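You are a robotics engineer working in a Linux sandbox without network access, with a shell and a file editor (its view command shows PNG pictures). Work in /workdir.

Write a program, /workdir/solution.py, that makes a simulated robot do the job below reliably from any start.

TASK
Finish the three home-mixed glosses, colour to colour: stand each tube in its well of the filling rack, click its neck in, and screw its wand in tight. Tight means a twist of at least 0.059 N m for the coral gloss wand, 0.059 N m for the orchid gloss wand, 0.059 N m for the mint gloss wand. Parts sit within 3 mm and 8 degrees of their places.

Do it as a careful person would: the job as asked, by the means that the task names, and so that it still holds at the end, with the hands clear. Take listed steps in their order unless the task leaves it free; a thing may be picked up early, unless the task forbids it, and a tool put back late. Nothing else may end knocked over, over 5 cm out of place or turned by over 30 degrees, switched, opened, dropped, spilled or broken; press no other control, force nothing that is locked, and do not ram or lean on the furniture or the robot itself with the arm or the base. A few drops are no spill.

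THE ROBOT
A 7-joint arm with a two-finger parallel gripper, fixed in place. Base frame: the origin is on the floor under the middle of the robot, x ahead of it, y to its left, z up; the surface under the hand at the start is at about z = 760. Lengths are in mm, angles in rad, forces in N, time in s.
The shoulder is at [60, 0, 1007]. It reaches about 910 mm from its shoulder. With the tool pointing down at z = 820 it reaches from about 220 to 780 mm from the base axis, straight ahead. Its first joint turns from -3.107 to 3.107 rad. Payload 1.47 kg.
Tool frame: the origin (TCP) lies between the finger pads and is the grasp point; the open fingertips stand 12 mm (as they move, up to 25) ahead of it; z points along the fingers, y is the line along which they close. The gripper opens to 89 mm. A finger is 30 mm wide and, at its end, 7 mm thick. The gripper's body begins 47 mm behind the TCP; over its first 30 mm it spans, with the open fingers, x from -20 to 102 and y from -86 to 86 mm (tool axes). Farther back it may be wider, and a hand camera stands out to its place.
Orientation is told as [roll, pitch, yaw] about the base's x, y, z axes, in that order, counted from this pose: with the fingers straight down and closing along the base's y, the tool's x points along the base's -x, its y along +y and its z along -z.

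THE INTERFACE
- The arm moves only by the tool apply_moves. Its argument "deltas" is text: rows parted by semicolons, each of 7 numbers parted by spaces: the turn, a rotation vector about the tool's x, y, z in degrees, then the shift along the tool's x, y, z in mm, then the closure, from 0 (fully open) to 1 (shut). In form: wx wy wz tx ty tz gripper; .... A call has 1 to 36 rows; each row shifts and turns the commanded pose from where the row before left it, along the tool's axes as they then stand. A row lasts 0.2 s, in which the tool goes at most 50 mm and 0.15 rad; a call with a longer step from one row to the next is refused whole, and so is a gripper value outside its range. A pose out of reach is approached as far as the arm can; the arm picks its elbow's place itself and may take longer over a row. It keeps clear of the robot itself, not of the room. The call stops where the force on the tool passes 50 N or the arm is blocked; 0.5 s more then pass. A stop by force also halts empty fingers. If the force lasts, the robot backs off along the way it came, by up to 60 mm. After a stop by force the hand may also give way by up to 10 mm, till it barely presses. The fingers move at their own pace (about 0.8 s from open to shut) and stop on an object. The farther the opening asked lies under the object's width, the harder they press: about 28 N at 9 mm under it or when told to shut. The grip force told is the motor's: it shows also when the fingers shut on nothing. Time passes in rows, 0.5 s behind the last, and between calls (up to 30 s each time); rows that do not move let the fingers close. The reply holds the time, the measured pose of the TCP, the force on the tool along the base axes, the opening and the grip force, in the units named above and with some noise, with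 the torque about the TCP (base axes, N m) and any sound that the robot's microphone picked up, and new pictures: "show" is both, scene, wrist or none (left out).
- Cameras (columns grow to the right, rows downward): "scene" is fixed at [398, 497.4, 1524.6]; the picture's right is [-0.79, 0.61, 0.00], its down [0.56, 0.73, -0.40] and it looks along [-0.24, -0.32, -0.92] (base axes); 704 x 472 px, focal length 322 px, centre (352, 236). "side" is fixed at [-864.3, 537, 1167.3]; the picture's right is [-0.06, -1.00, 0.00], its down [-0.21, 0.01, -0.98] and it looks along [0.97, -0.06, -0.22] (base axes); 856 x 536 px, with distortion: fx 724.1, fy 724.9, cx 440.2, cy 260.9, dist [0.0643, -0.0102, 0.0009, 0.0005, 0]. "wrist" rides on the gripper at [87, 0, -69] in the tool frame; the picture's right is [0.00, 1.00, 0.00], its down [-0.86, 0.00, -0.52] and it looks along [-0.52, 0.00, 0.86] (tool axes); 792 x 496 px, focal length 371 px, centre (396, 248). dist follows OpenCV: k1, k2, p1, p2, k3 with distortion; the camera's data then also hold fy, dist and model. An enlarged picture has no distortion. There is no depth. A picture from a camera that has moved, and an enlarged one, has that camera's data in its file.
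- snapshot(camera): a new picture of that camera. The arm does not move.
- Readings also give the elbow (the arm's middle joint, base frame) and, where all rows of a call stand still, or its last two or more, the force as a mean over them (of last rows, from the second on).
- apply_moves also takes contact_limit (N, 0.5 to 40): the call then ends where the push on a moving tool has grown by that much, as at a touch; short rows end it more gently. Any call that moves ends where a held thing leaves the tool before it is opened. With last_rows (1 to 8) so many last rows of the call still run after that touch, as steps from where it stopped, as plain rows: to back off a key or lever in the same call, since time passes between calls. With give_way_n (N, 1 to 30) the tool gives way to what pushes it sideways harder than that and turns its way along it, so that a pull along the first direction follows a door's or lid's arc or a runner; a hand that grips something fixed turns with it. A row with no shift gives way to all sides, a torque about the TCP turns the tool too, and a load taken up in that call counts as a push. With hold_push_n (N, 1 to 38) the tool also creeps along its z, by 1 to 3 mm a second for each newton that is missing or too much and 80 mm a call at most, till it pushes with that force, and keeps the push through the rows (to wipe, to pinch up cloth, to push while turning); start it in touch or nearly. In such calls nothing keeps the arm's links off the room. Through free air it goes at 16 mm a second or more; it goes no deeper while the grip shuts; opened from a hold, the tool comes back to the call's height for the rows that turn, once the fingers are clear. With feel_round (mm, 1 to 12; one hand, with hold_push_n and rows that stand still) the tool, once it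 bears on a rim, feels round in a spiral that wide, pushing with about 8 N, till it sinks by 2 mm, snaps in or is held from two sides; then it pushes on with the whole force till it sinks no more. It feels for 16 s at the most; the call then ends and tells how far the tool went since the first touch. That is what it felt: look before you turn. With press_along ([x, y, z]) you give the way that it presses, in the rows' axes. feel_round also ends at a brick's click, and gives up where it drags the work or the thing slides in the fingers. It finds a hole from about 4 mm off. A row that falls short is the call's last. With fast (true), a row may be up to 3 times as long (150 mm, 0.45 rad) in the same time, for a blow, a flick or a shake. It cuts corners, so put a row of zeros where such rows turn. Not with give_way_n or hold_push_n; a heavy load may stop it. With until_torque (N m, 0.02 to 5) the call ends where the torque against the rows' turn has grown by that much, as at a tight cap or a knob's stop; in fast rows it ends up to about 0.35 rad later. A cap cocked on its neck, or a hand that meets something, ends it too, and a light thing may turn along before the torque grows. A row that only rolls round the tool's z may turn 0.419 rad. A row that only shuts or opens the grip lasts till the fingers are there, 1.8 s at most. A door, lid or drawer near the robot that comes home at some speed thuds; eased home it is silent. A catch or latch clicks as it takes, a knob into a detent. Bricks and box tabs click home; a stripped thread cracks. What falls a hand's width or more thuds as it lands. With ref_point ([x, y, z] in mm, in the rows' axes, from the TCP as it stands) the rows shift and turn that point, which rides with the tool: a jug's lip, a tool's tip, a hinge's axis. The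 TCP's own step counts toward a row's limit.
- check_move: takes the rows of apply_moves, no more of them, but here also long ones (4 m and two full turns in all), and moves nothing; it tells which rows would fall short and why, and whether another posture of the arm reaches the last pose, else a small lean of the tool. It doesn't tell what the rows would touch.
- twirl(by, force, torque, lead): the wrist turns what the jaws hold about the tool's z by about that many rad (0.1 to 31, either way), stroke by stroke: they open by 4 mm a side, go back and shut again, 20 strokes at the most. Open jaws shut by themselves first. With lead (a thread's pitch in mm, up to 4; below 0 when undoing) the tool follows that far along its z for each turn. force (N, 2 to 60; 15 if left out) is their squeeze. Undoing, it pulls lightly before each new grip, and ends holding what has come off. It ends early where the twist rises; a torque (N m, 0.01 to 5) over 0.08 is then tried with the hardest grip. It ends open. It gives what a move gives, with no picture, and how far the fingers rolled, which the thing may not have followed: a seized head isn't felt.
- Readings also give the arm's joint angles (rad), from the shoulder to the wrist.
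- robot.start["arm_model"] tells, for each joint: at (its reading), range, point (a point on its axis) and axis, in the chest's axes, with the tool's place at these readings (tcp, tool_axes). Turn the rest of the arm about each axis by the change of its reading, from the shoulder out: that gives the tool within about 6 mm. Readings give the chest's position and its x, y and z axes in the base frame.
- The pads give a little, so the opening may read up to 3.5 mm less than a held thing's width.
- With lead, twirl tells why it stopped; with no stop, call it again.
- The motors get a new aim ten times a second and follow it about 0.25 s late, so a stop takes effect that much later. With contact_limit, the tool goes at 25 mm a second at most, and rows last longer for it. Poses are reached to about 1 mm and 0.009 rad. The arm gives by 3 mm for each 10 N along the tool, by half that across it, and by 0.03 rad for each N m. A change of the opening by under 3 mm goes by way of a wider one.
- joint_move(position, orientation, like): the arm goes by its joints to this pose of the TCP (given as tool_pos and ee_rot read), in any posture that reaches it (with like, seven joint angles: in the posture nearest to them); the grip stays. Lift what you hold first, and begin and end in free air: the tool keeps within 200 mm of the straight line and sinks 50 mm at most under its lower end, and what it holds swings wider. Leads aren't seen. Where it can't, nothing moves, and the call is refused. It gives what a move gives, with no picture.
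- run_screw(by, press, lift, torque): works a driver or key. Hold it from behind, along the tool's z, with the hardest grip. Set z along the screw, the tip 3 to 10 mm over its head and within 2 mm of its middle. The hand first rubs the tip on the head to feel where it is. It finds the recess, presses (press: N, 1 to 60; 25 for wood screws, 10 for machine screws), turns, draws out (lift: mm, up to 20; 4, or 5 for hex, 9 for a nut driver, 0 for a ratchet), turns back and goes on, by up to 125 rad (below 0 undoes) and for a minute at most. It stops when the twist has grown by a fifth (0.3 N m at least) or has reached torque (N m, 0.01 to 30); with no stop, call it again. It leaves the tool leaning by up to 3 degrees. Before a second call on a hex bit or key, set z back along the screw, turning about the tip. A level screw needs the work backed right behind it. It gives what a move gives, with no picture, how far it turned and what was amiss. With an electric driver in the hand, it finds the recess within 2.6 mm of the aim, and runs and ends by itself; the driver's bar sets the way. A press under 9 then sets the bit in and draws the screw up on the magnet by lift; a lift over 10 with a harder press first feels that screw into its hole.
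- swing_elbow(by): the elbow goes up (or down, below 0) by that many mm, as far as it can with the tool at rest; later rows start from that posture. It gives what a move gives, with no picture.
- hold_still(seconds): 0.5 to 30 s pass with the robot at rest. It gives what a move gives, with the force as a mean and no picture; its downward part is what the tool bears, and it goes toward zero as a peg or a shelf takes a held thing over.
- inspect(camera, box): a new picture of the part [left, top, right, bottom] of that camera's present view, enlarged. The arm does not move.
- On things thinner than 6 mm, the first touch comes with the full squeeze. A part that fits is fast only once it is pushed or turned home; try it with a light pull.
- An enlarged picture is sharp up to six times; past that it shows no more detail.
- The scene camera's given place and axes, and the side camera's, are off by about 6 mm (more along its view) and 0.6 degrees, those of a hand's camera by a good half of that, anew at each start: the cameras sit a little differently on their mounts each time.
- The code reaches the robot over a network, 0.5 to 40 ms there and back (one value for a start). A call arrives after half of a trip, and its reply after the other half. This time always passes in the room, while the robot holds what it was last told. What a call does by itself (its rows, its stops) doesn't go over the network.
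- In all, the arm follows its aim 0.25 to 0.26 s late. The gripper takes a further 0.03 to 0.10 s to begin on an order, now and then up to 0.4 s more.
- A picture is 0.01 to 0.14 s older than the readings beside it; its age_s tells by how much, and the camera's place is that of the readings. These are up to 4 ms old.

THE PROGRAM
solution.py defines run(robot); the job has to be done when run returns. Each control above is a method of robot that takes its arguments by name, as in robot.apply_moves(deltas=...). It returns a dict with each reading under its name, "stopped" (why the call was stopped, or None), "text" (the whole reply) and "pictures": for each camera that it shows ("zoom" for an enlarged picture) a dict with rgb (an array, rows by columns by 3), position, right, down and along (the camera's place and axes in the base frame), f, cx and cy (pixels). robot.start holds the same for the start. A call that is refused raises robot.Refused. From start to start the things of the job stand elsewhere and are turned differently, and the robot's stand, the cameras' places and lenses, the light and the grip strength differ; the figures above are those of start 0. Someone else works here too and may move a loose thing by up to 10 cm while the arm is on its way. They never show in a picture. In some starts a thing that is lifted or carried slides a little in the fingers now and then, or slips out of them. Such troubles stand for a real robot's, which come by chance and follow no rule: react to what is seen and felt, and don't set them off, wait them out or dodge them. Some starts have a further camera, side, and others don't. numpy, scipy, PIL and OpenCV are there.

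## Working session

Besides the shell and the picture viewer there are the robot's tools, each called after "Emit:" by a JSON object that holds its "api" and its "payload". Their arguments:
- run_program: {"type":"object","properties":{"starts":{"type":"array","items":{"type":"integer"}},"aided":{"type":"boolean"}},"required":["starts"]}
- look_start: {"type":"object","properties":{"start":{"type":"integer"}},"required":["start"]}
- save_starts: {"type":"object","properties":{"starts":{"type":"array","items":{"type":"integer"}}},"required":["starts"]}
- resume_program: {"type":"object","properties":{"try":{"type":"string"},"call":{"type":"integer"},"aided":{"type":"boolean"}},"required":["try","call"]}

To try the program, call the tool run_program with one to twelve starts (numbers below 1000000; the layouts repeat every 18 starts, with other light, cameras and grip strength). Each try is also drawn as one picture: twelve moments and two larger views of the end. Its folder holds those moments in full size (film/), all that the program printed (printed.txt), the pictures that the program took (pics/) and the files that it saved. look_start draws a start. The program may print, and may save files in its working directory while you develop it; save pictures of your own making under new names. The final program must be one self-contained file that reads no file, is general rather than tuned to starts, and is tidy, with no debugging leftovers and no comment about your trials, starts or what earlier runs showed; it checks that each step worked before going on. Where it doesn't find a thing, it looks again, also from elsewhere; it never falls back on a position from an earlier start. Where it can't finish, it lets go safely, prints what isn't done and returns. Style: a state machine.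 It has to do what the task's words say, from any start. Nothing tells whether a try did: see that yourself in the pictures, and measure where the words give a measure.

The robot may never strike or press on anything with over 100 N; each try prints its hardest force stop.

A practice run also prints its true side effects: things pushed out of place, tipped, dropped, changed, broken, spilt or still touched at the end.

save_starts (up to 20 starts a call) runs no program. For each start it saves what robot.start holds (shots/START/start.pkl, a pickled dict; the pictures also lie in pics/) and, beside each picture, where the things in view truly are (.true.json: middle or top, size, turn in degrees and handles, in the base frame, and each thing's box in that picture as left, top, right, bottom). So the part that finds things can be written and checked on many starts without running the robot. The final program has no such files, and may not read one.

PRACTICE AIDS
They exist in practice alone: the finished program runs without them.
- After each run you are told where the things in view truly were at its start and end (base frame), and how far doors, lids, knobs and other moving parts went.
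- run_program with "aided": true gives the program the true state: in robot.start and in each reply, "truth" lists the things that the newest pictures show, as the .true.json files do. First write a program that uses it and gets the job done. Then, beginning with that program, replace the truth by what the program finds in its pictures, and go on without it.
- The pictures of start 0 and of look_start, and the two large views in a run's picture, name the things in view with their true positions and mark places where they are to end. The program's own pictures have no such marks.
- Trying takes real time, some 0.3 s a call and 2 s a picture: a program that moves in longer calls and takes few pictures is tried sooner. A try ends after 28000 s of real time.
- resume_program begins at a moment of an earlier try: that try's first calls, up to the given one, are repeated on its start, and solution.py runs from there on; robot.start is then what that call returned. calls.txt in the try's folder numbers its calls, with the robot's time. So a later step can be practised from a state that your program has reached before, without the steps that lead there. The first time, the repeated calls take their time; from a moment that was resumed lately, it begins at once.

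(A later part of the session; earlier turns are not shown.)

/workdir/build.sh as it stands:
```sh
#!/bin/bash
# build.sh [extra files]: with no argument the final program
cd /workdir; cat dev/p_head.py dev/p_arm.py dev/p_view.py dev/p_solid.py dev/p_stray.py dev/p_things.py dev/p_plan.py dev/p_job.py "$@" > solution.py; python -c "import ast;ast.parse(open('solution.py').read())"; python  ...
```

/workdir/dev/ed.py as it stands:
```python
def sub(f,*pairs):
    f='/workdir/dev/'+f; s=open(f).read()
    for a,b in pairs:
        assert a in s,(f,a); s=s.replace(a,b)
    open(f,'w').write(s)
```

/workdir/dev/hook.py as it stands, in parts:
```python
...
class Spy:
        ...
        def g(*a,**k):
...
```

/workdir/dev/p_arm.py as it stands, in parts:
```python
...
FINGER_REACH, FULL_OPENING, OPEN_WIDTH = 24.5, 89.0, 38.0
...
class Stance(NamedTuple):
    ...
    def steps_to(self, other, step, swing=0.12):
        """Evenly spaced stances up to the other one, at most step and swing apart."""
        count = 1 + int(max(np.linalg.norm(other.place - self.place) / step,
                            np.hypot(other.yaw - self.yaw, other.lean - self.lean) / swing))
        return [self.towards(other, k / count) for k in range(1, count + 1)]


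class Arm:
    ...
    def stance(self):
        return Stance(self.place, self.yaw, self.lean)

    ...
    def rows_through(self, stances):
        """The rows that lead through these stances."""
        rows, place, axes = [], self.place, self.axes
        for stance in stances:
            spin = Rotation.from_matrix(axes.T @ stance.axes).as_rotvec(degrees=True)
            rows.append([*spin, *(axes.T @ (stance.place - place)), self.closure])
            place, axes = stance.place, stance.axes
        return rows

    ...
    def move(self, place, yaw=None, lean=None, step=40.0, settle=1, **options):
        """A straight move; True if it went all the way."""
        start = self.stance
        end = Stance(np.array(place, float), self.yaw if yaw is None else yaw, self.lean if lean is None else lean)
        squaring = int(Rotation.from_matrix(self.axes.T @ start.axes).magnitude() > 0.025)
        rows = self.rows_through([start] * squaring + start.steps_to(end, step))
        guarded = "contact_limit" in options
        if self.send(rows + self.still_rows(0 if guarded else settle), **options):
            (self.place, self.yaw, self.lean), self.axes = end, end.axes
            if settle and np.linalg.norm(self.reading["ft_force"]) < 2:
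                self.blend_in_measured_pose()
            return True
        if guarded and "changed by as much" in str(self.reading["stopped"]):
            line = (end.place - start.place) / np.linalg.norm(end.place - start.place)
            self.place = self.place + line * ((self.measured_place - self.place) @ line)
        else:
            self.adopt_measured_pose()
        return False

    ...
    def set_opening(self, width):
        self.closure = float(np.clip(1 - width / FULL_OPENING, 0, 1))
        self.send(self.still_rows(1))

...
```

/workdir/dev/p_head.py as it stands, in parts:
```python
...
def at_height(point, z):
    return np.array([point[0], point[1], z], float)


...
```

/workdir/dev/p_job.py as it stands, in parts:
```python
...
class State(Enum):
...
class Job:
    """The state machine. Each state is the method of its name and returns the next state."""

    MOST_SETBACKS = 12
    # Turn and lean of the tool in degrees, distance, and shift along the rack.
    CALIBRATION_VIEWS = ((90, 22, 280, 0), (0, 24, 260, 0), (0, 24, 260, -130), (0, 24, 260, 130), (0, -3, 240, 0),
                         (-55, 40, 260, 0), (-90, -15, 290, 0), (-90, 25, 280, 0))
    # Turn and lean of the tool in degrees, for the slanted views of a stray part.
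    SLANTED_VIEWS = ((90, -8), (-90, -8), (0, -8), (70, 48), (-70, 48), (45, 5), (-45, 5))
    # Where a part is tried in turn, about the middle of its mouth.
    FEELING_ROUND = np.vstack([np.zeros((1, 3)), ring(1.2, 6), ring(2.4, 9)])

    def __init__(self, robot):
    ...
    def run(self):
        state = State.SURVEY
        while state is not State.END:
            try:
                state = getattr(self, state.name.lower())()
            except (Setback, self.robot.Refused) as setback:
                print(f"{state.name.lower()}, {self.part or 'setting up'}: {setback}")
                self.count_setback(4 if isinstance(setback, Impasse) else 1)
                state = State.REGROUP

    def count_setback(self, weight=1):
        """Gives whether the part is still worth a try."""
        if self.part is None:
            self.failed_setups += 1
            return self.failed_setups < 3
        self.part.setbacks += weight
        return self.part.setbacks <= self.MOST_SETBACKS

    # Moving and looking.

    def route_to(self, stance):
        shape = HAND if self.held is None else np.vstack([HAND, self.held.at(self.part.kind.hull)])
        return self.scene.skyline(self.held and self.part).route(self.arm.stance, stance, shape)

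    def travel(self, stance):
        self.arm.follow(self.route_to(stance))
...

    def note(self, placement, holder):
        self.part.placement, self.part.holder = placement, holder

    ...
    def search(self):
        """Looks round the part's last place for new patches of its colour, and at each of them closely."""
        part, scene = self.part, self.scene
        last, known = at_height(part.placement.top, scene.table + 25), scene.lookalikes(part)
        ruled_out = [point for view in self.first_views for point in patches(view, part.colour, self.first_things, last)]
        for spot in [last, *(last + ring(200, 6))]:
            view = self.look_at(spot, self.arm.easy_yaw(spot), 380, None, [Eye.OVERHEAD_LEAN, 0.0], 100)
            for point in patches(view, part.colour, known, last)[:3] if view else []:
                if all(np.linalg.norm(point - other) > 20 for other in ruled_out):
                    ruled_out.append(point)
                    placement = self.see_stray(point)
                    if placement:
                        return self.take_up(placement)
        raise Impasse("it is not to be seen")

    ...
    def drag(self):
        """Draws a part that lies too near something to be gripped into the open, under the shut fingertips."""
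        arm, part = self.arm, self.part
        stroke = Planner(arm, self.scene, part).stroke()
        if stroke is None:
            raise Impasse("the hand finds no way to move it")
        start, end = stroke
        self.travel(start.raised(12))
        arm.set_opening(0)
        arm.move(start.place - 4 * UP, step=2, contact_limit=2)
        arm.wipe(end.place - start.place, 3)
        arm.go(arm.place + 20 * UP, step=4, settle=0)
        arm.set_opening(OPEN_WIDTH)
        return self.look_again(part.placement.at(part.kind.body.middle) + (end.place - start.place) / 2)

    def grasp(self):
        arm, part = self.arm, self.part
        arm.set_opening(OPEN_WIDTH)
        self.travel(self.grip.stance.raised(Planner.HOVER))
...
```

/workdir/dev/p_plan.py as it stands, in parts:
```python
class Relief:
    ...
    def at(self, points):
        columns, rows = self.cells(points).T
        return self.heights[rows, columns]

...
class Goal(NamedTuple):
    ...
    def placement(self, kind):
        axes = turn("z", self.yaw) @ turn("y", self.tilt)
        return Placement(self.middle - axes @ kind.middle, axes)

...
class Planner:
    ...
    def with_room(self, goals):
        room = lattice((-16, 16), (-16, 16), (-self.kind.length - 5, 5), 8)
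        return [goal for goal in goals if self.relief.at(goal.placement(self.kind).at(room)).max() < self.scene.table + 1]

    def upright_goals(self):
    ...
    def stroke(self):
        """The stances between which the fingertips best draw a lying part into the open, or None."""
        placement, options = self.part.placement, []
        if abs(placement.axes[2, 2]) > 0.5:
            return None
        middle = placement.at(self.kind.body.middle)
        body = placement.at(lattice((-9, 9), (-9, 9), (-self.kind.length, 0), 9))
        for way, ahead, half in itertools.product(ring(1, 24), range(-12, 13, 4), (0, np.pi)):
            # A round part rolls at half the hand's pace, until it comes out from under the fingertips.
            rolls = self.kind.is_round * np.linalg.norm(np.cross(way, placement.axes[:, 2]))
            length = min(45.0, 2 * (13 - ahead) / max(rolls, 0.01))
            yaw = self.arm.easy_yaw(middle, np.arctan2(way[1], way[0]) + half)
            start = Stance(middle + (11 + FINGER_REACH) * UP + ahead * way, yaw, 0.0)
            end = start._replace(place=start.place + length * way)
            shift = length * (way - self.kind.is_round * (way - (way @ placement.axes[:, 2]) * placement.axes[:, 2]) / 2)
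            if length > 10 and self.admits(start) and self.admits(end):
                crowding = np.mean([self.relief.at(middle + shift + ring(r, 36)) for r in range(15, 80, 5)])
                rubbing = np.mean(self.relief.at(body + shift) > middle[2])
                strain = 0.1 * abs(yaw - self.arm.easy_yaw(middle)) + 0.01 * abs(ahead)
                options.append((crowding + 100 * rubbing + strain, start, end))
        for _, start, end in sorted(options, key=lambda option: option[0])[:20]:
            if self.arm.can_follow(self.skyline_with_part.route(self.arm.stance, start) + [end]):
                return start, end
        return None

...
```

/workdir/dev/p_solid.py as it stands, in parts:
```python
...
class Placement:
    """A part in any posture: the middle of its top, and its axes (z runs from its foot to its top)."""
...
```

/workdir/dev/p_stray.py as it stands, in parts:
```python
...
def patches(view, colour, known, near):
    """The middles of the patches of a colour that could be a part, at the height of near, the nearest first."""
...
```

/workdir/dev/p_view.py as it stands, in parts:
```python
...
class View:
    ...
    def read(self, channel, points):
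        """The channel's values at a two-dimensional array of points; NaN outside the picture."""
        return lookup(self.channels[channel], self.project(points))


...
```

```bash
cd /workdir; python - <<'E'
exec(open('/workdir/dev/ed.py').read())
sub('p_arm.py',
('''        """The rows that lead through these stances."""
        rows, place, axes = [], self.place, self.axes
''','''        """The rows that lead through these stances, after levelling the closing line if it is askew."""
        askew = Rotation.from_matrix(self.axes.T @ self.stance.axes).as_rotvec(degrees=True)
        count = int(np.linalg.norm(askew) / 5 + 0.7)
        rows = [[*(askew / count), 0, 0, 0, self.closure] for _ in range(count)]
        place, axes = self.place, self.stance.axes if rows else self.axes
'''),
('''        squaring = int(Rotation.from_matrix(self.axes.T @ start.axes).magnitude() > 0.025)
        rows = self.rows_through([start] * squaring + start.steps_to(end, step))
''','''        rows = self.rows_through(start.steps_to(end, step))
'''))
sub('p_job.py',
('''    MOST_SETBACKS = 12
''','''    MOST_STEPS, MOST_SETBACKS = 500, 12
'''),
('''        state = State.SURVEY
        while state is not State.END:
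            try:
''','''        state, steps = State.SURVEY, itertools.count()
        while state is not State.END:
            if next(steps) > self.MOST_STEPS:
                state = State.PARK
            try:
'''),
('''    def note(self, placement, holder):
''','''    def free_hand(self):
        """Opens the fingers, once what they may hold has been lowered on to whatever is under it."""
        arm = self.arm
        if self.held:
            below = at_height(arm.place, self.scene.table)
            if arm.holds_a_part:
                arm.move(below, step=5, contact_limit=2)
            self.note(Placement(below, np.eye(3)), None)
        self.held = None
        arm.set_opening(OPEN_WIDTH)

    def note(self, placement, holder):
'''),
('''        arm, part = self.arm, self.part
        if part is None:
            return State.SURVEY if self.failed_setups < 3 else State.PARK
        if self.held and arm.holds_a_part:
            if part.setbacks <= self.MOST_SETBACKS + 2:
                return State.PLAN
            arm.move(at_height(arm.place, self.scene.table), step=5, contact_limit=2)
        if self.held:
            self.note(Placement(at_height(arm.place, self.scene.table), np.eye(3)), None)
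        self.held = None
        arm.set_opening(OPEN_WIDTH)
        return State.CHOOSE

    def park(self):
        self.arm.move(at_height(self.arm.place, max(self.arm.place[2], self.scene.table + 230)))
''','''        if self.part is None:
            return State.SURVEY if self.failed_setups < 3 else State.PARK
        if self.held and self.arm.holds_a_part and self.part.setbacks <= self.MOST_SETBACKS + 2:
            return State.PLAN
        self.free_hand()
        return State.CHOOSE

    def park(self):
        """Leaves the hand empty and clear of the things, and tells how far the job has come."""
        with contextlib.suppress(self.robot.Refused):
            self.free_hand()
            self.arm.move(at_height(self.arm.place, max(self.arm.place[2], self.scene.table + 230)))
'''))
E
./build.sh; awk 'length>120{print FILENAME": "FNR": "length}' dev/p_*.py; cat dev/p_view.py dev/p_solid.py dev/p_stray.py
```

```text
1559 solution.py
dev/p_job.py: 310: 121
dev/p_plan.py: 196: 122
dev/p_plan.py: 258: 121


# ---------------------------------------------------------------- Seeing upright things

class View:
    """A picture of the hand camera; mount is the camera's shift and turn from its nominal seat."""

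    def __init__(self, picture, tool_place, tool_axes, mount):
        self.rgb = picture["rgb"].astype(np.float32)
        self.focal = picture["f"]
        self.middle = np.array([picture["cx"], picture["cy"]]) - 0.5
        self.tool_place, self.tool_axes = tool_place, tool_axes
        self.remount(mount)
        hue = cv2.cvtColor(self.rgb / 255, cv2.COLOR_RGB2HSV)[..., 0]
        chroma = self.rgb.max(axis=2) - self.rgb.min(axis=2)
        self.channels = {colour: chroma * np.clip(2 - np.abs(wrap(hue - middle, 360)) / half, 0, 1)
                         for colour, (middle, half) in HUES.items()}
        self.channels["tint"] = np.max(list(self.channels.values()), axis=0)
        self.channels["light"] = self.rgb[..., 1].copy()
        self.channels["white"] = self.rgb.min(axis=2)

    def remount(self, mount):
        self.place = self.tool_place + self.tool_axes @ (CAMERA_PLACE + mount[:3])
        self.axes = self.tool_axes @ CAMERA_AXES @ Rotation.from_rotvec(mount[3:]).as_matrix()

    def scale_at(self, point):
        return self.focal / np.linalg.norm(point - self.place)

    def project(self, points):
        seen = (points - self.place) @ self.axes
        return seen[..., :2] / np.maximum(seen[..., 2:], 1.0) * self.focal + self.middle

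    def rays(self, pixels):
        slopes = (pixels - self.middle) / self.focal
        return np.concatenate([slopes, np.ones_like(slopes[..., :1])], axis=-1) @ self.axes.T

    def on_plane(self, pixels, z):
        rays = self.rays(pixels)
        return self.place + rays * ((z - self.place[2]) / rays[..., 2])[..., None]

    def read(self, channel, points):
        """The channel's values at a two-dimensional array of points; NaN outside the picture."""
        return lookup(self.channels[channel], self.project(points))


def lookup(image, pixels, extend=False):
    border = cv2.BORDER_REPLICATE if extend else cv2.BORDER_CONSTANT
    return cv2.remap(image, pixels.astype(np.float32), None, cv2.INTER_LINEAR, None, border, [np.nan] * 4)


def contrast(inner, outer):
    """From -1 to 1: how clearly the inner value exceeds the outer one."""
    return np.nan_to_num(np.clip((inner - outer) / (0.3 * (inner + outer) + 8), -1, 1))


@dataclass
class Pose:
    """Something upright: the middle of its top, and its turn about the vertical."""
    top: np.ndarray
    yaw: float

    def at(self, local):
        return self.top + np.asarray(local, float) @ turn("z", self.yaw).T

    def local(self, points):
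        return (points - self.top) @ turn("z", self.yaw)


@dataclass
class Outline:
    """A level edge of a thing, across which a channel falls in the direction of the normals."""
    channel: str
    points: np.ndarray
    normals: np.ndarray

    @classmethod
    def rectangle(cls, channel, middle, length, width, count=8, sign=1):
        points, normals = [], []
        for along, across, run, half in ((0, 1, length, width / 2), (1, 0, width, length / 2)):
            for side, share in itertools.product((-1, 1), np.linspace(-0.38, 0.38, count)):
                points.append(middle + np.eye(3)[along] * share * run + np.eye(3)[across] * side * half)
                normals.append(np.eye(3)[across] * side * sign)
        return cls(channel, np.array(points), np.array(normals))

    @classmethod
    def circle(cls, channel, middle, diameter, count=32):
        return cls(channel, middle + ring(diameter / 2, count), ring(1, count))


def scan(view, outlines, guess, radius, swing, cell=2.5, turn_step=3 * DEG):
    """Tries all places within radius and turns within swing of the guess; gives the best and its score."""
    half = int(radius / cell)
    rim = int(max(np.linalg.norm(o.points[:, :2], axis=1).max() for o in outlines) / cell) + 3
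    steps = np.arange(-half - rim, half + rim + 1) * cell
    grid = np.stack(np.meshgrid(steps, steps, [0.0], indexing="ij"), axis=-1)[:, :, 0] + guess.top
    maps = [1.7 * np.log(13 + lookup(view.channels[o.channel], view.project(grid + UP * o.points[0, 2]), True))
            for o in outlines]
    size, best, most = 2 * half + 1, guess, -1.0
    for yaw in guess.yaw + turn_step * np.arange(-round(swing / turn_step), round(swing / turn_step) + 1):
        total, spin = np.zeros((size, size), np.float32), turn("z", yaw)[:2].T
        for outline, image in zip(outlines, maps):
            inner, outer = (np.rint((outline.points + side * 1.3 * cell * outline.normals)[::2] @ spin / cell)
                            .astype(int) + rim for side in (-1, 1))
            for (i, j), (k, m) in zip(inner, outer):
                total += np.clip(image[i:i + size, j:j + size] - image[k:k + size, m:m + size], -1, 1)
        total /= sum(len(o.points[::2]) for o in outlines)
        if total.max() > most:
            i, j = np.unravel_index(total.argmax(), total.shape)
            best, most = Pose(grid[i + rim, j + rim], yaw), float(total.max())
    return best, most


@dataclass
class Trace:
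    """The pixels at which a view shows the edges of some outlines."""
    view: View
    pixels: np.ndarray
    points: np.ndarray
    normals: np.ndarray
    share: float

    @classmethod
    def follow(cls, view, outlines, pose, reach):
        offsets, found = np.linspace(-reach, reach, 61), []
        for outline in outlines:
            across = pose.at(outline.points[:, None] + offsets[:, None] * outline.normals[:, None])
            values = cv2.GaussianBlur(view.read(outline.channel, across), (0, 0), 2.5, sigmaY=0.01)
            fall = np.nan_to_num(-np.gradient(values, axis=1))
            rows, peak = np.arange(len(fall)), fall[:, 1:-1].argmax(axis=1) + 1
            before, top, after = (fall[rows, peak + k] for k in (-1, 0, 1))
            fine = np.clip((after - before) / (2 * (2 * top - before - after) + 1e-6), -1, 1)
            edge = outline.points + (offsets[peak] + fine * reach / 30)[:, None] * outline.normals
            clear = contrast(values[rows, np.maximum(peak - 15, 0)], values[rows, np.minimum(peak + 15, 60)]) > 0.3
            found.append((view.project(pose.at(edge))[clear], outline.points[clear], outline.normals[clear]))
        pixels, points, normals = (np.concatenate(column) for column in zip(*found))
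        return cls(view, pixels, points, normals, len(pixels) / sum(len(o.points) for o in outlines))

    def misses(self, pose):
        seen = pose.local(self.view.on_plane(self.pixels, pose.top[2] + self.points[:, 2]))
        return ((seen - self.points) * self.normals).sum(axis=1)

    def agreement(self, pose, tolerance=0.7):
        return self.share * np.mean(np.abs(self.misses(pose)) < tolerance) if self.share else 0.0


def fit(view, outlines, pose, reaches=(3.0, 2.0, 1.5)):
    """Refines a pose on the outlines' edges; gives it with the share of the edges that agree."""
    for reach in reaches:
        trace = Trace.follow(view, outlines, pose, reach)
        if trace.share < 0.2:
            return pose, 0.0

        def moved(x, start=pose):
            return Pose(start.top + [x[0], x[1], 0], start.yaw + x[2] / 50)

        pose = moved(least_squares(lambda x: np.r_[trace.misses(moved(x)), 0.02 * x], np.zeros(3),
                                   loss="soft_l1", f_scale=0.2, max_nfev=25).x)
    return pose, trace.agreement(pose)


def calibrate(views, outlines, pose):
    """The camera's mounting error and the pose with which all views of one thing agree best."""
    traces = []
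    for view in views:
        rough = scan(view, outlines, pose, 20, 3 * DEG, cell=1.5, turn_step=DEG)[0]
        traces.append(Trace.follow(view, outlines, fit(view, outlines, rough)[0], 2.0))

    def apply(x):
        for view in views:
            view.remount(np.r_[x[:3], x[3:6] / 300])
        return Pose(pose.top + x[6:9], pose.yaw + x[9] / 100)

    def misses(x):
        trial = apply(x)
        return np.concatenate([trace.misses(trial) - x[10] for trace in traces] + [0.01 * x])

    x = least_squares(misses, np.zeros(11), method="lm", max_nfev=200).x
    x = least_squares(misses, x, loss="soft_l1", f_scale=0.15, max_nfev=30).x
    pose = apply(x)
    return np.r_[x[:3], x[3:6] / 300], pose, min(trace.agreement(pose) for trace in traces)


# ---------------------------------------------------------------- Seeing parts in any posture

@dataclass
class Prism:
    """A piece of a part: a square with rounded corners about the part's axis, between two heights."""
    width: float
    corner: float
    top: float
    bottom: float
    opaque: bool = True

    @property
    def middle(self):
        return (self.top + self.bottom) / 2 * UP

    def contains(self, points, margin=0.0):
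        beyond = np.maximum(np.abs(points[..., :2]) - self.width / 2 + self.corner, 0)
        return ((np.linalg.norm(beyond, axis=-1) < self.corner + margin)
                & (points[..., 2] < self.top + margin) & (points[..., 2] > self.bottom - margin))

    def section(self):
        """The corners of the cross-section, and the sides that follow them."""
        angles = (np.arange(4)[:, None] * 90 + np.linspace(0.1, 89.9, 9)).ravel() * DEG
        outward = np.c_[np.cos(angles), np.sin(angles), np.zeros(len(angles))]
        corners = np.sign(outward) * (self.width / 2 - self.corner) + outward * self.corner
        return corners, np.roll(corners, -1, axis=0) - corners

    def rim(self, spacing):
        """Evenly spaced points round the cross-section, and its direction at each."""
        corners, sides = self.section()
        lengths = np.linalg.norm(sides, axis=1)
        marks = np.arange(spacing / 2, lengths.sum(), spacing)
        side = np.searchsorted(lengths.cumsum(), marks)
        runs = sides[side] / lengths[side, None]
        return corners[side] + runs * (marks - lengths.cumsum()[side] + lengths[side])[:, None], runs

    def surface(self, spacing=4.0):
        """Points on the surface, counted from the prism's middle, and their normals times their areas."""
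        around, runs = self.rim(spacing)
        length = self.top - self.bottom
        levels = int(length / spacing) + 1
        points = [around + ((k + 0.5) / levels - 0.5) * length * UP for k in range(levels)]
        normals = [np.cross(runs, UP) * spacing * length / levels] * levels
        for end, share in itertools.product((-1, 1), (0.5, 0.87)):
            points.append(around * share + end * length / 2 * UP)
            normals.append(np.tile(end * UP * spacing * self.width / 8, (len(around), 1)))
        return np.vstack(points), np.vstack(normals)

    def edges(self, eye, spacing):
        """Points on the edges that an eye sees, and the edges' directions."""
        (corners, sides), (around, runs) = self.section(), self.rim(spacing)
        points, directions = [], []
        for z, open_to_eye in {self.top: eye[2] > self.top, self.bottom: eye[2] < self.bottom}.items():
            seen = ((np.cross(runs, UP) * (eye - around)).sum(axis=1) > 0) | open_to_eye | (self.top == self.bottom)
            points.append(around[seen] + z * UP)
            directions.append(runs[seen])
        facing = (np.cross(sides, UP) * (eye - corners)).sum(axis=1) > 0
        for corner in corners[facing != np.roll(facing, 1)]:
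            points.append(corner + np.arange(self.bottom + spacing / 2, self.top, spacing)[:, None] * UP)
            directions.append(np.tile(UP, (len(points[-1]), 1)))
        return np.vstack(points), np.vstack(directions)


@dataclass
class Placement:
    """A part in any posture: the middle of its top, and its axes (z runs from its foot to its top)."""
    top: np.ndarray
    axes: np.ndarray

    @classmethod
    def upright(cls, pose):
        return cls(pose.top, turn("z", pose.yaw))

    @property
    def pose(self):
        return Pose(self.top, np.arctan2(self.axes[1, 0], self.axes[0, 0]))

    @property
    def tilt(self):
        return np.arccos(np.clip(self.axes[2, 2], -1, 1))

    def at(self, local):
        return self.top + np.asarray(local, float) @ self.axes.T

    def local(self, points):
        return (points - self.top) @ self.axes

    def carried(self, place, axes):
        """This placement, given in a frame, as it is when that frame stands at place with these axes."""
        return Placement(place + axes @ self.top, axes @ self.axes)

    def seen_from(self, place, axes):
        return Placement((self.top - place) @ axes, axes.T @ self.axes)


def visible_edges(prisms, eye, spacing=2.5):
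    points, directions = map(np.vstack, zip(*(prism.edges(eye, spacing) for prism in prisms)))
    toward = (eye - points) / np.linalg.norm(eye - points, axis=1, keepdims=True)
    sight = points[:, None] + np.arange(1.0, 40.0, 1.5)[:, None] * toward[:, None]
    hidden = np.any([prism.contains(sight, -0.3).any(axis=1) for prism in prisms if prism.opaque], axis=0)
    return points[~hidden], directions[~hidden]


def edge_tensor(view, blur):
    """Per pixel, the products xx, xy and yy of the colour gradients, per width of the blur."""
    image = cv2.GaussianBlur(np.log(view.rgb + 25), (0, 0), blur)
    across, down = (cv2.Sobel(image, cv2.CV_32F, *order, scale=blur / 8) for order in ((1, 0), (0, 1)))
    return np.dstack([(a * b).sum(axis=2) for a, b in ((across, across), (across, down), (down, down))])


def edge_scores(view, tensor, prisms, guess, tops, axes):
    """For each placement (tops, axes) near the guess: how well its edges lie on edges of the picture."""
    points, directions = visible_edges(prisms, guess.local(view.place))
    world = tops[:, None] + points @ axes.transpose(0, 2, 1)
    pixels = view.project(world)
    run = view.project(world + directions @ axes.transpose(0, 2, 1)) - pixels
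    x, y = np.moveaxis(run / (np.linalg.norm(run, axis=2, keepdims=True) + 1e-6), 2, 0)
    xx, xy, yy = np.moveaxis(np.nan_to_num(lookup(tensor, pixels)), 2, 0)
    crossing = np.sqrt(np.maximum(xx * y * y - 2 * xy * x * y + yy * x * x, 0))
    running = np.sqrt(np.maximum(xx * x * x + 2 * xy * x * y + yy * y * y, 0))
    return ((crossing - running) / (crossing + running + 0.06)).mean(axis=1)


def settle(views, prisms, guess, pivot, spread, blurs=(0.8, 0.4, 0.2), draws=4000):
    """The placement near the guess that best fits the views' edges, with its score.

    spread holds the expected shifts along, and turns about, the part's axes; it turns about pivot.
    """
    generator, spread = np.random.default_rng(0), np.array(spread, float)

    def placements(steps):
        axes = guess.axes @ Rotation.from_rotvec(steps[:, 3:] * spread[3:]).as_matrix()
        return guess.at(pivot + steps[:, :3] * spread[:3]) - axes @ pivot, axes

    steps, best = generator.normal(size=(draws, 6)), guess
    for blur in blurs:
        tensors = [edge_tensor(v, max(0.8, blur * v.scale_at(guess.top))) for v in views]
        for _ in range(4):
            tops, axes = placements(steps)
            scores = np.mean([edge_scores(v, t, prisms, best, tops, axes) for v, t in zip(views, tensors)], axis=0)
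            order = np.argsort(0.002 * (steps ** 2).sum(axis=1) - scores)[:40]
            best, score, elite = Placement(tops[order[0]], axes[order[0]]), scores[order[0]], steps[order]
            first, second, third = generator.integers(len(elite), size=(3, 600))
            mixed = elite[first // 2] + generator.uniform(0.2, 0.8, (600, 1)) * (elite[second] - elite[third])
            steps = np.vstack([elite, mixed + generator.normal(size=mixed.shape) * 0.08 * blur])
    return best, float(score)


def colour_map(view, colour, known):
    """From -1 to 1 per pixel: how surely it shows this colour. Known things (sets of points) count for nothing."""
    values = view.channels[colour]
    ground, peak = np.percentile(values, [80, 99.8])
    image = np.clip(4 * (values - ground) / max(peak - ground, 50) - 1.2, -1, 1)
    covered = np.zeros(image.shape, np.uint8)
    for points in known:
        cv2.fillConvexPoly(covered, cv2.convexHull(np.rint(view.project(points)).astype(np.int32)), 1)
    return np.where(cv2.dilate(covered, np.ones((7, 7))), np.minimum(image, 0), image).astype(np.float32)


def without_gaps(image, size):
    return cv2.morphologyEx(image, cv2.MORPH_CLOSE, np.ones((int(size) | 1,) * 2))


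def patches(view, colour, known, near):
    """The middles of the patches of a colour that could be a part, at the height of near, the nearest first."""
    scale = view.scale_at(near)
    shown = without_gaps(colour_map(view, colour, known), 6 * scale) > 0.2
    shown = cv2.morphologyEx(shown.astype(np.uint8), cv2.MORPH_OPEN, np.ones((int(4 * scale) | 1,) * 2))
    _, _, stats, middles = cv2.connectedComponentsWithStats(shown)
    areas = stats[1:, cv2.CC_STAT_AREA] / scale ** 2
    points = view.on_plane(middles[1:][(60 < areas) & (areas < 2000)], near[2])
    return sorted(points, key=lambda point: np.linalg.norm(point - near))


def cover(views, maps, prism, middles, axes):
    """For each placement of a prism about its middle: how much colour its outline holds."""
    points, normals = prism.surface()
    world, outward = middles[:, None] + points @ axes.transpose(0, 2, 1), normals @ axes.transpose(0, 2, 1)
    total = 0.0
    for view, image in zip(views, maps):
        toward = (view.place - middles) / np.linalg.norm(view.place - middles, axis=1, keepdims=True)
        areas = np.maximum((outward * toward[:, None]).sum(axis=2), 0)
        total = total + (areas * np.nan_to_num(lookup(image, view.project(world)))).sum(axis=1)
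    return total


def fill_colour(views, maps, prism, span, tilt):
    """The middle, along a span, and the axes with which a prism best fills the colour; tilt may be None."""
    generator, draws = np.random.default_rng(0), 4000
    middles = np.linspace(*span, draws) + 4 * generator.normal(size=(draws, 3))
    free = np.array([1, 1, 1] if tilt is None else [1, 0, 0])
    angles = generator.uniform(0, 2 * np.pi, (draws, 3)) * free + [0, tilt or 0, 0]
    for scale in np.geomspace(1, 0.05, 10):
        elite = np.argsort(-cover(views, maps, prism, middles, turn("ZYZ", angles)))[:40].repeat(20)
        steps = generator.normal(size=(len(elite), 6)) * scale * (np.arange(len(elite)) % 20 > 0)[:, None]
        middles, angles = middles[elite] + 4 * steps[:, :3], angles[elite] + 0.35 * free * steps[:, 3:]
    return middles[0], turn("ZYZ", angles[0])


def find_placement(views, kind, colour, known, span):
    """The placement of a part that lies anyhow near a span (two points), and how well its edges fit."""
    maps = [without_gaps(colour_map(view, colour, known), 10 * view.scale_at(span[0])) for view in views]
    spread = np.array([2.0, 2.0, 3.0, 0.07, 0.07, 0.0 if kind.is_round else 0.12])

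    def either_end(middle, axes, pivot, share, blurs):
        return [settle(views, kind.prisms, Placement(middle - ends @ pivot, ends), pivot, share * spread, blurs, 2500)
                for ends in (axes, axes @ turn("x", np.pi))]

    fits = []
    for tilt in (*kind.rests, None):
        middle, axes = fill_colour(views, maps, kind.body, span, tilt)
        fits += either_end(middle, axes, kind.body.middle, 1.0, (1.2, 0.6, 0.3))
    best, _ = max(fits, key=lambda found: found[1])
    fits = either_end(best.at(kind.middle), best.axes, kind.middle, 0.15, (0.5, 0.3))
    return max(fits, key=lambda found: found[1] + 0.008 * found[0].axes[2, 2])  # in doubt, the right way up
```

```bash
cd /workdir; python - <<'E'
exec(open('/workdir/dev/ed.py').read())
sub('p_job.py',
('''        ruled_out = [point for view in self.first_views for point in patches(view, part.colour, self.first_things, last)]
''','''        ruled_out = [old for view in self.first_views for old in patches(view, part.colour, self.first_things, last)]
'''),
('''except (Setback, self.robot.Refused) as setback:''','''except (Setback, ValueError, self.robot.Refused) as setback:'''))
sub('p_plan.py',
('''        return [goal for goal in goals if self.relief.at(goal.placement(self.kind).at(room)).max() < self.scene.table + 1]
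''','''        return [g for g in goals if self.relief.at(g.placement(self.kind).at(room)).max() < self.scene.table + 1]
'''),
('''            rolls = self.kind.is_round * np.linalg.norm(np.cross(way, placement.axes[:, 2]))
            length = min(45.0, 2 * (13 - ahead) / max(rolls, 0.01))
''','''            rolling = self.kind.is_round * (way - (way @ placement.axes[:, 2]) * placement.axes[:, 2])
            length = min(45.0, 2 * (13 - ahead) / max(np.linalg.norm(rolling), 0.01))
'''),
('''            shift = length * (way - self.kind.is_round * (way - (way @ placement.axes[:, 2]) * placement.axes[:, 2]) / 2)
''','''            shift = length * (way - rolling / 2)
'''))
E
./build.sh; awk 'length>120{print FILENAME": "FNR": "length}' dev/p_*.py; sed -n 60,100p dev/mock.py | cut -c1-200; (timeout 500 python dev/mock.py 0 > /tmp/m0.txt 2>&1 &) ; (timeout 500 python dev/mock.py 9 coraltube=lie mintwand=flip > /tmp/m9.txt 2>&1 &); sleep 100; tail -5 /tmp/m0.txt /tmp/m9.txt
```

```text
1559 solution.py
        s.parts[key]=Placement(at_height(xy,z)+A[:,2]*K.length/2,A); print('MOCK drop',key[1],K.name,how,xy.round(),A[:,2].round(2))
    def apply_moves(s,deltas,contact_limit=None,**k):
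        for row in deltas.split(';'):
            r=np.array(row.split(),float); assert np.linalg.norm(r[3:6])<=50 and np.linalg.norm(r[:3])*DEG<=.15,row; s.t+=.2
            s.p=s.p+s.R@r[3:6]; s.R=s.R@Rot.from_rotvec(r[:3],degrees=True).as_matrix(); s.yaw+=wrap(np.arctan2(-s.R[0,1],s.R[1,1])-s.yaw); want=89*(1-r[6])
            if want>22:
                if s.held:
                    pl=s.parts[s.held]; print('MOCK release',s.held[1],s.held[0].name,'off seat',(pl.top-s.seat(*s.held)).round(1),'top',pl.top.round(1),'axis',pl.axes[:,2].round(3))
                s.held=None; s.op=want
            elif not s.held:
                s.op=want
                for key,pl in s.parts.items():
                    q=(pl.at(np.linspace(0,-1,20)[:,None]*UP*(39 if key[0] is WAND else key[0].length))-s.p)@s.R
                    if (abs(q-[0,0,8])<[15,12,15]).all(1).any() and s.op<22 and s.was>22 and (not s.held or pl.top[2]>s.parts[s.held].top[2]): s.held=key; s.rel=pl.seen_from(s.p,s.R); s.since=0
                if s.held: s.op=21.5
            s.was=s.op
            if s.held and s.held not in s.tight:
                pl=s.parts[s.held]=s.rel.carried(s.p,s.R); s.since+=1; name=s.held[1]+s.held[0].name
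                if name in s.drops and s.since==12: s.fall(s.held,s.drops.pop(name)); s.held=None; s.op=s.was=0; return s.rep('the held thing left the tool')
                d=pl.top-s.seat(*s.held); low=760-pl.at(BOX_CORNERS*[20,20,s.held[0].length])[:,2].min()
                if contact_limit and ((np.linalg.norm(d[:2])<3 and d[2]<0) or low>0):
                    s.p[2]+=max(-d[2] if np.linalg.norm(d[:2])<3 else 0,low); s.parts[s.held]=s.rel.carried(s.p,s.R); return s.rep('changed by as much',heard='snap' if s.held[0] is NECK else None)
            elif contact_limit and s.op<3:
                z=max([pl.top[2] for pl in s.parts.values() if np.linalg.norm((pl.top-s.p)[:2])<12]+[0])
                if s.p[2]-24.5<z: s.p[2]=z+24.5; return s.rep('changed by as much')
        return s.rep()
m=Mock(int(sys.argv[1]),dict(a.split('=') for a in sys.argv[2:])); S['run'](m)
tail: option used in invalid context -- 5
```

```bash
sleep 90; tail -n 6 /tmp/m0.txt; tail -n 8 /tmp/m9.txt; pgrep -f mock.py
```

```text
MOCK release coral wand off seat [-0.1  0.1 -5. ] top [284.4 443.3 876. ] axis [ 0. -0.  1.]
MOCK release orchid wand off seat [0.2 0.2 0. ] top [328.5 399.5 881. ] axis [ 0. -0.  1.]
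MOCK release orchid wand off seat [ 0.2  0.2 -5. ] top [328.5 399.5 876. ] axis [ 0. -0.  1.]
MOCK release mint wand off seat [0.1 0.2 0. ] top [372.3 355.7 881. ] axis [-0.  0.  1.]
MOCK release mint wand off seat [ 0.1  0.2 -5. ] top [372.3 355.7 876. ] axis [-0.  0.  1.]
All three glosses are finished.
5283
5286
```

Emit:
{"api": "run_program", "payload": {"starts": [180,181,182,183,184,185], "aided": false}}

```text
start 180: the program ran to its end; ended at 685 s after 425 calls; force stops 0; side effects: none; picture: runs/022_start180/film.png
truly, at the start (base frame, mm): coral gloss tube middle [126.0, 585.0, 795.0], turned -19.0 degrees; orchid gloss tube middle [179.0, 567.0, 795.0], turned -19.0 degrees; mint gloss tube middle [73.0, 603.0, 795.0], turned -19.0 degrees; coral gloss neck middle [161.0, 514.0, 782.0], turned -19.0 degrees; coral gloss wand middle [453.0, 295.0, 815.0], turned -38.0 degrees; orchid gloss neck middle [55.0, 550.0, 782.0], turned -19.0 degrees; orchid gloss wand middle [540.0, 224.0, 815.0], turned -38.0 degrees; mint gloss neck middle [108.0, 532.0, 782.0], turned -19.0 degrees; mint gloss wand middle [497.0, 259.0, 815.0], turned -38.0 degrees; tube board middle [117.0, 558.0, 768.0], turned -19.0 degrees; filling rack middle [322.0, 393.0, 777.0], turned -45.0 degrees
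truly, at the end (base frame, mm): coral gloss tube middle [284.0, 443.0, 797.0], turned -48.0 degrees; orchid gloss tube middle [328.0, 399.0, 797.0], turned -48.0 degrees; mint gloss tube middle [372.0, 355.0, 797.0], turned -48.0 degrees; coral gloss neck middle [284.0, 443.0, 832.0], turned -50.0 degrees; coral gloss wand middle [284.0, 443.0, 831.0], turned -34.0 degrees; orchid gloss neck middle [328.0, 399.0, 832.0], turned -49.0 degrees; orchid gloss wand middle [328.0, 399.0, 831.0], turned -33.0 degrees; mint gloss neck middle [372.0, 355.0, 832.0], turned -50.0 degrees; mint gloss wand middle [372.0, 355.0, 831.0], turned -49.0 degrees; filling rack middle [321.0, 393.0, 777.0], turned -45.0 degrees; wand block middle [498.0, 259.0, 791.0], turned -40.0 degrees; nude lip gloss middle [526.0, 364.0, 767.0], turned -129.0 degrees; nude lip gloss wand middle [541.0, 352.0, 767.0], turned -129.0 degrees; slim cherry lipstick middle [506.0, 513.0, 766.0], turned 23.0 degrees; clear lip gloss middle [570.0, 426.0, 767.0], turned -139.0 degrees; coral lip gloss wand middle [588.0, 428.0, 767.0], turned 41.0 degrees
All three glosses are finished.

start 181: the program ran to its end; ended at 706 s after 441 calls; force stops 0; side effects: none; picture: runs/022_start181/film.png
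truly, at the start (base frame, mm): coral gloss tube middle [145.0, 667.0, 795.0], turned -45.0 degrees; orchid gloss tube middle [185.0, 628.0, 795.0], turned -45.0 degrees; mint gloss tube middle [105.0, 707.0, 795.0], turned -45.0 degrees; coral gloss neck middle [146.0, 588.0, 782.0], turned -45.0 degrees; coral gloss wand middle [477.0, 330.0, 815.0], turned -57.0 degrees; orchid gloss neck middle [66.0, 667.0, 782.0], turned -45.0 degrees; orchid gloss wand middle [536.0, 234.0, 815.0], turned -57.0 degrees; mint gloss neck middle [106.0, 627.0, 782.0], turned -45.0 degrees; mint gloss wand middle [507.0, 282.0, 815.0], turned -57.0 degrees; wand block middle [507.0, 282.0, 791.0], turned -58.0 degrees; filling rack middle [322.0, 463.0, 777.0], turned -45.0 degrees
truly, at the end (base frame, mm): coral gloss tube middle [284.0, 513.0, 797.0], turned -48.0 degrees; orchid gloss tube middle [328.0, 470.0, 797.0], turned -48.0 degrees; mint gloss tube middle [372.0, 426.0, 797.0], turned -48.0 degrees; coral gloss neck middle [284.0, 513.0, 832.0], turned -48.0 degrees; coral gloss wand middle [284.0, 513.0, 831.0], turned -32.0 degrees; orchid gloss neck middle [328.0, 470.0, 832.0], turned -49.0 degrees; orchid gloss wand middle [328.0, 470.0, 831.0], turned -32.0 degrees; mint gloss neck middle [372.0, 426.0, 832.0], turned -50.0 degrees; mint gloss wand middle [372.0, 426.0, 831.0], turned -33.0 degrees; filling rack middle [322.0, 463.0, 777.0], turned -45.0 degrees; nude lip gloss middle [526.0, 434.0, 767.0], turned -129.0 degrees; wand block middle [507.0, 282.0, 791.0], turned -58.0 degrees; nude lip gloss wand middle [541.0, 422.0, 767.0], turned -129.0 degrees; slim cherry lipstick middle [506.0, 583.0, 766.0], turned 23.0 degrees; clear lip gloss middle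 [570.0, 497.0, 767.0], turned -139.0 degrees; coral lip gloss wand middle [588.0, 499.0, 767.0], turned 41.0 degrees
All three glosses are finished.

start 182: the program ran to its end; ended at 667 s after 417 calls; force stops 0; side effects: none; picture: runs/022_start182/film.png
truly, at the start (base frame, mm): coral gloss tube middle [305.0, 525.0, 795.0], turned -45.0 degrees; orchid gloss tube middle [344.0, 485.0, 795.0], turned -45.0 degrees; mint gloss tube middle [265.0, 565.0, 795.0], turned -45.0 degrees; coral gloss neck middle [305.0, 446.0, 782.0], turned -45.0 degrees; coral gloss wand middle [678.0, 223.0, 815.0], turned -69.0 degrees; orchid gloss neck middle [226.0, 525.0, 782.0], turned -45.0 degrees; orchid gloss wand middle [716.0, 117.0, 815.0], turned -69.0 degrees; mint gloss neck middle [265.0, 485.0, 782.0], turned -45.0 degrees; mint gloss wand middle [697.0, 170.0, 815.0], turned -69.0 degrees; filling rack middle [498.0, 357.0, 777.0], turned -45.0 degrees; wand block middle [697.0, 170.0, 791.0], turned -71.0 degrees; nude lip gloss middle [703.0, 328.0, 767.0], turned -129.0 degrees
truly, at the end (base frame, mm): coral gloss tube middle [461.0, 407.0, 797.0], turned -48.0 degrees; orchid gloss tube middle [505.0, 364.0, 797.0], turned -48.0 degrees; mint gloss tube middle [549.0, 320.0, 797.0], turned -48.0 degrees; coral gloss neck middle [461.0, 407.0, 832.0], turned -48.0 degrees; coral gloss wand middle [461.0, 407.0, 831.0], turned -46.0 degrees; orchid gloss neck middle [505.0, 364.0, 832.0], turned -49.0 degrees; orchid gloss wand middle [505.0, 364.0, 831.0], turned -48.0 degrees; mint gloss neck middle [549.0, 320.0, 832.0], turned -49.0 degrees; mint gloss wand middle [549.0, 320.0, 831.0], turned -62.0 degrees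; filling rack middle [498.0, 357.0, 777.0], turned -45.0 degrees; nude lip gloss middle [703.0, 328.0, 767.0], turned -129.0 degrees; wand block middle [697.0, 170.0, 791.0], turned -70.0 degrees; nude lip gloss wand middle [718.0, 316.0, 767.0], turned -129.0 degrees; slim cherry lipstick middle [683.0, 477.0, 766.0], turned 23.0 degrees; clear lip gloss middle [747.0, 391.0, 767.0], turned -139.0 degrees; coral lip gloss wand middle [765.0, 393.0, 767.0], turned 41.0 degrees
All three glosses are finished.

start 183: the program ran to its end; ended at 689 s after 443 calls; force stops 0; side effects: none; picture: runs/022_start183/film.png
truly, at the start (base frame, mm): coral gloss tube middle [294.0, 567.0, 795.0], turned -28.0 degrees; orchid gloss tube middle [343.0, 541.0, 795.0], turned -28.0 degrees; mint gloss tube middle [244.0, 593.0, 795.0], turned -28.0 degrees; coral gloss neck middle [317.0, 491.0, 782.0], turned -28.0 degrees; coral gloss wand middle [558.0, 248.0, 815.0], turned -38.0 degrees; orchid gloss neck middle [218.0, 543.0, 782.0], turned -28.0 degrees; orchid gloss wand middle [646.0, 177.0, 815.0], turned -38.0 degrees; mint gloss neck middle [268.0, 517.0, 782.0], turned -28.0 degrees; mint gloss wand middle [602.0, 212.0, 815.0], turned -38.0 degrees; tube board middle [281.0, 542.0, 768.0], turned -28.0 degrees; filling rack middle [463.0, 393.0, 777.0], turned -45.0 degrees; peach mini lip gloss middle [479.0, 639.0, 767.0], turned 6.0 degrees; pink mini lip gloss middle [493.0, 640.0, 766.0], turned 6.0 degrees; peach mini lip gloss wand middle [477.0, 655.0, 767.0], turned 6.0 degrees; dusty rose lip gloss middle [506.0, 652.0, 767.0], turned 5.0 degrees; pink mini lip gloss wand middle [492.0, 652.0, 766.0], turned 6.0 degrees
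truly, at the end (base frame, mm): coral gloss tube middle [426.0, 443.0, 797.0], turned -48.0 degrees; orchid gloss tube middle [371.0, 461.0, 771.0], turned -44.0 degrees; mint gloss tube middle [513.0, 355.0, 797.0], turned -47.0 degrees; coral gloss neck middle [426.0, 443.0, 832.0], turned -49.0 degrees; coral gloss wand middle [426.0, 443.0, 831.0], turned -48.0 degrees; orchid gloss neck middle [217.0, 543.0, 782.0], turned -28.0 degrees; orchid gloss wand middle [646.0, 177.0, 815.0], turned -38.0 degrees; mint gloss neck middle [513.0, 355.0, 832.0], turned -48.0 degrees; mint gloss wand middle [513.0, 355.0, 831.0], turned -47.0 degrees; filling rack middle [463.0, 393.0, 777.0], turned -45.0 degrees; wand block middle [602.0, 212.0, 791.0], turned -39.0 degrees; nude lip gloss middle [668.0, 364.0, 767.0], turned -129.0 degrees; nude lip gloss wand middle [682.0, 352.0, 767.0], turned -129.0 degrees; slim cherry lipstick middle [647.0, 513.0, 766.0], turned 23.0 degrees; clear lip gloss middle [711.0, 427.0, 767.0], turned -139.0 degrees; coral lip gloss wand middle [730.0, 428.0, 767.0], turned 41.0 degrees
carry, the orchid tube: the move stopped short (stopped in row 9: the held thing left the tool; the commanded pose is now the measured one)
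drag, the orchid tube: the hand finds no way to move it
drag, the orchid tube: the hand finds no way to move it
drag, the orchid tube: the hand finds no way to move it
Not done: the orchid tube, the orchid neck, the orchid wand

start 184: the program ran to its end; ended at 856 s after 519 calls; force stops 0; side effects: none; picture: runs/022_start184/film.png
truly, at the start (base frame, mm): coral gloss tube middle [190.0, 571.0, 795.0], turned -43.0 degrees; orchid gloss tube middle [231.0, 533.0, 795.0], turned -43.0 degrees; mint gloss tube middle [149.0, 609.0, 795.0], turned -43.0 degrees; coral gloss neck middle [193.0, 492.0, 782.0], turned -43.0 degrees; coral gloss wand middle [512.0, 237.0, 815.0], turned -51.0 degrees; orchid gloss neck middle [111.0, 569.0, 782.0], turned -43.0 degrees; orchid gloss wand middle [581.0, 149.0, 815.0], turned -51.0 degrees; mint gloss neck middle [152.0, 530.0, 782.0], turned -43.0 degrees; mint gloss wand middle [547.0, 193.0, 815.0], turned -51.0 degrees; tube board middle [171.0, 551.0, 768.0], turned -43.0 degrees; filling rack middle [392.0, 393.0, 777.0], turned -45.0 degrees; peach mini lip gloss middle [408.0, 639.0, 767.0], turned 6.0 degrees; pink mini lip gloss middle [422.0, 640.0, 766.0], turned 6.0 degrees; peach mini lip gloss wand middle [406.0, 655.0, 767.0], turned 6.0 degrees; pink mini lip gloss wand middle [421.0, 652.0, 766.0], turned 6.0 degrees; dusty rose lip gloss middle [435.0, 652.0, 767.0], turned 5.0 degrees
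truly, at the end (base frame, mm): coral gloss tube middle [355.0, 443.0, 797.0], turned -48.0 degrees; orchid gloss tube middle [399.0, 399.0, 797.0], turned -48.0 degrees; mint gloss tube middle [442.0, 355.0, 797.0], turned 132.0 degrees; coral gloss neck middle [355.0, 443.0, 832.0], turned -49.0 degrees; coral gloss wand middle [355.0, 443.0, 831.0], turned -33.0 degrees; orchid gloss neck middle [399.0, 399.0, 832.0], turned -49.0 degrees; orchid gloss wand middle [399.0, 399.0, 831.0], turned -49.0 degrees; mint gloss neck middle [442.0, 355.0, 832.0], turned -47.0 degrees; mint gloss wand middle [442.0, 355.0, 831.0], turned -45.0 degrees; filling rack middle [392.0, 393.0, 777.0], turned -45.0 degrees; nude lip gloss middle [597.0, 364.0, 767.0], turned -129.0 degrees; wand block middle [547.0, 193.0, 791.0], turned -52.0 degrees; nude lip gloss wand middle [612.0, 352.0, 767.0], turned -129.0 degrees; slim cherry lipstick middle [577.0, 513.0, 766.0], turned 23.0 degrees; clear lip gloss middle [641.0, 426.0, 767.0], turned -139.0 degrees; coral lip gloss wand middle [659.0, 428.0, 767.0], turned 41.0 degrees
carry, the mint tube: the move stopped short (stopped in row 3: the held thing left the tool; the commanded pose is now the measured one)
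All three glosses are finished.

start 185: the program ran to its end; ended at 695 s after 446 calls; force stops 0; side effects: none; picture: runs/022_start185/film.png
truly, at the start (base frame, mm): coral gloss tube middle [321.0, 548.0, 795.0], turned -56.0 degrees; orchid gloss tube middle [353.0, 502.0, 795.0], turned -56.0 degrees; mint gloss tube middle [290.0, 595.0, 795.0], turned -56.0 degrees; coral gloss neck middle [306.0, 470.0, 782.0], turned -56.0 degrees; coral gloss wand middle [557.0, 244.0, 815.0], turned -41.0 degrees; orchid gloss neck middle [243.0, 563.0, 782.0], turned -56.0 degrees; orchid gloss wand middle [640.0, 169.0, 815.0], turned -41.0 degrees; mint gloss neck middle [275.0, 517.0, 782.0], turned -56.0 degrees; mint gloss wand middle [599.0, 206.0, 815.0], turned -41.0 degrees; tube board middle [298.0, 532.0, 768.0], turned -56.0 degrees
truly, at the end (base frame, mm): coral gloss tube middle [426.0, 443.0, 797.0], turned -48.0 degrees; orchid gloss tube middle [469.0, 399.0, 797.0], turned -48.0 degrees; mint gloss tube middle [513.0, 355.0, 797.0], turned -48.0 degrees; coral gloss neck middle [426.0, 443.0, 832.0], turned -48.0 degrees; coral gloss wand middle [426.0, 443.0, 831.0], turned -47.0 degrees; orchid gloss neck middle [469.0, 399.0, 832.0], turned -49.0 degrees; orchid gloss wand middle [469.0, 399.0, 831.0], turned -48.0 degrees; mint gloss neck middle [513.0, 355.0, 832.0], turned -50.0 degrees; mint gloss wand middle [513.0, 355.0, 831.0], turned -49.0 degrees; filling rack middle [463.0, 393.0, 777.0], turned -45.0 degrees; wand block middle [599.0, 206.0, 791.0], turned -42.0 degrees; nude lip gloss middle [668.0, 364.0, 767.0], turned -129.0 degrees; nude lip gloss wand middle [682.0, 352.0, 767.0], turned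 -129.0 degrees; slim cherry lipstick middle [647.0, 513.0, 766.0], turned 23.0 degrees; clear lip gloss middle [711.0, 427.0, 767.0], turned -139.0 degrees; coral lip gloss wand middle [730.0, 428.0, 767.0], turned 41.0 degrees
carry, the coral neck: the move stopped short (stopped in row 1: the held thing left the tool; the commanded pose is now the measured one)
All three glosses are finished.
```

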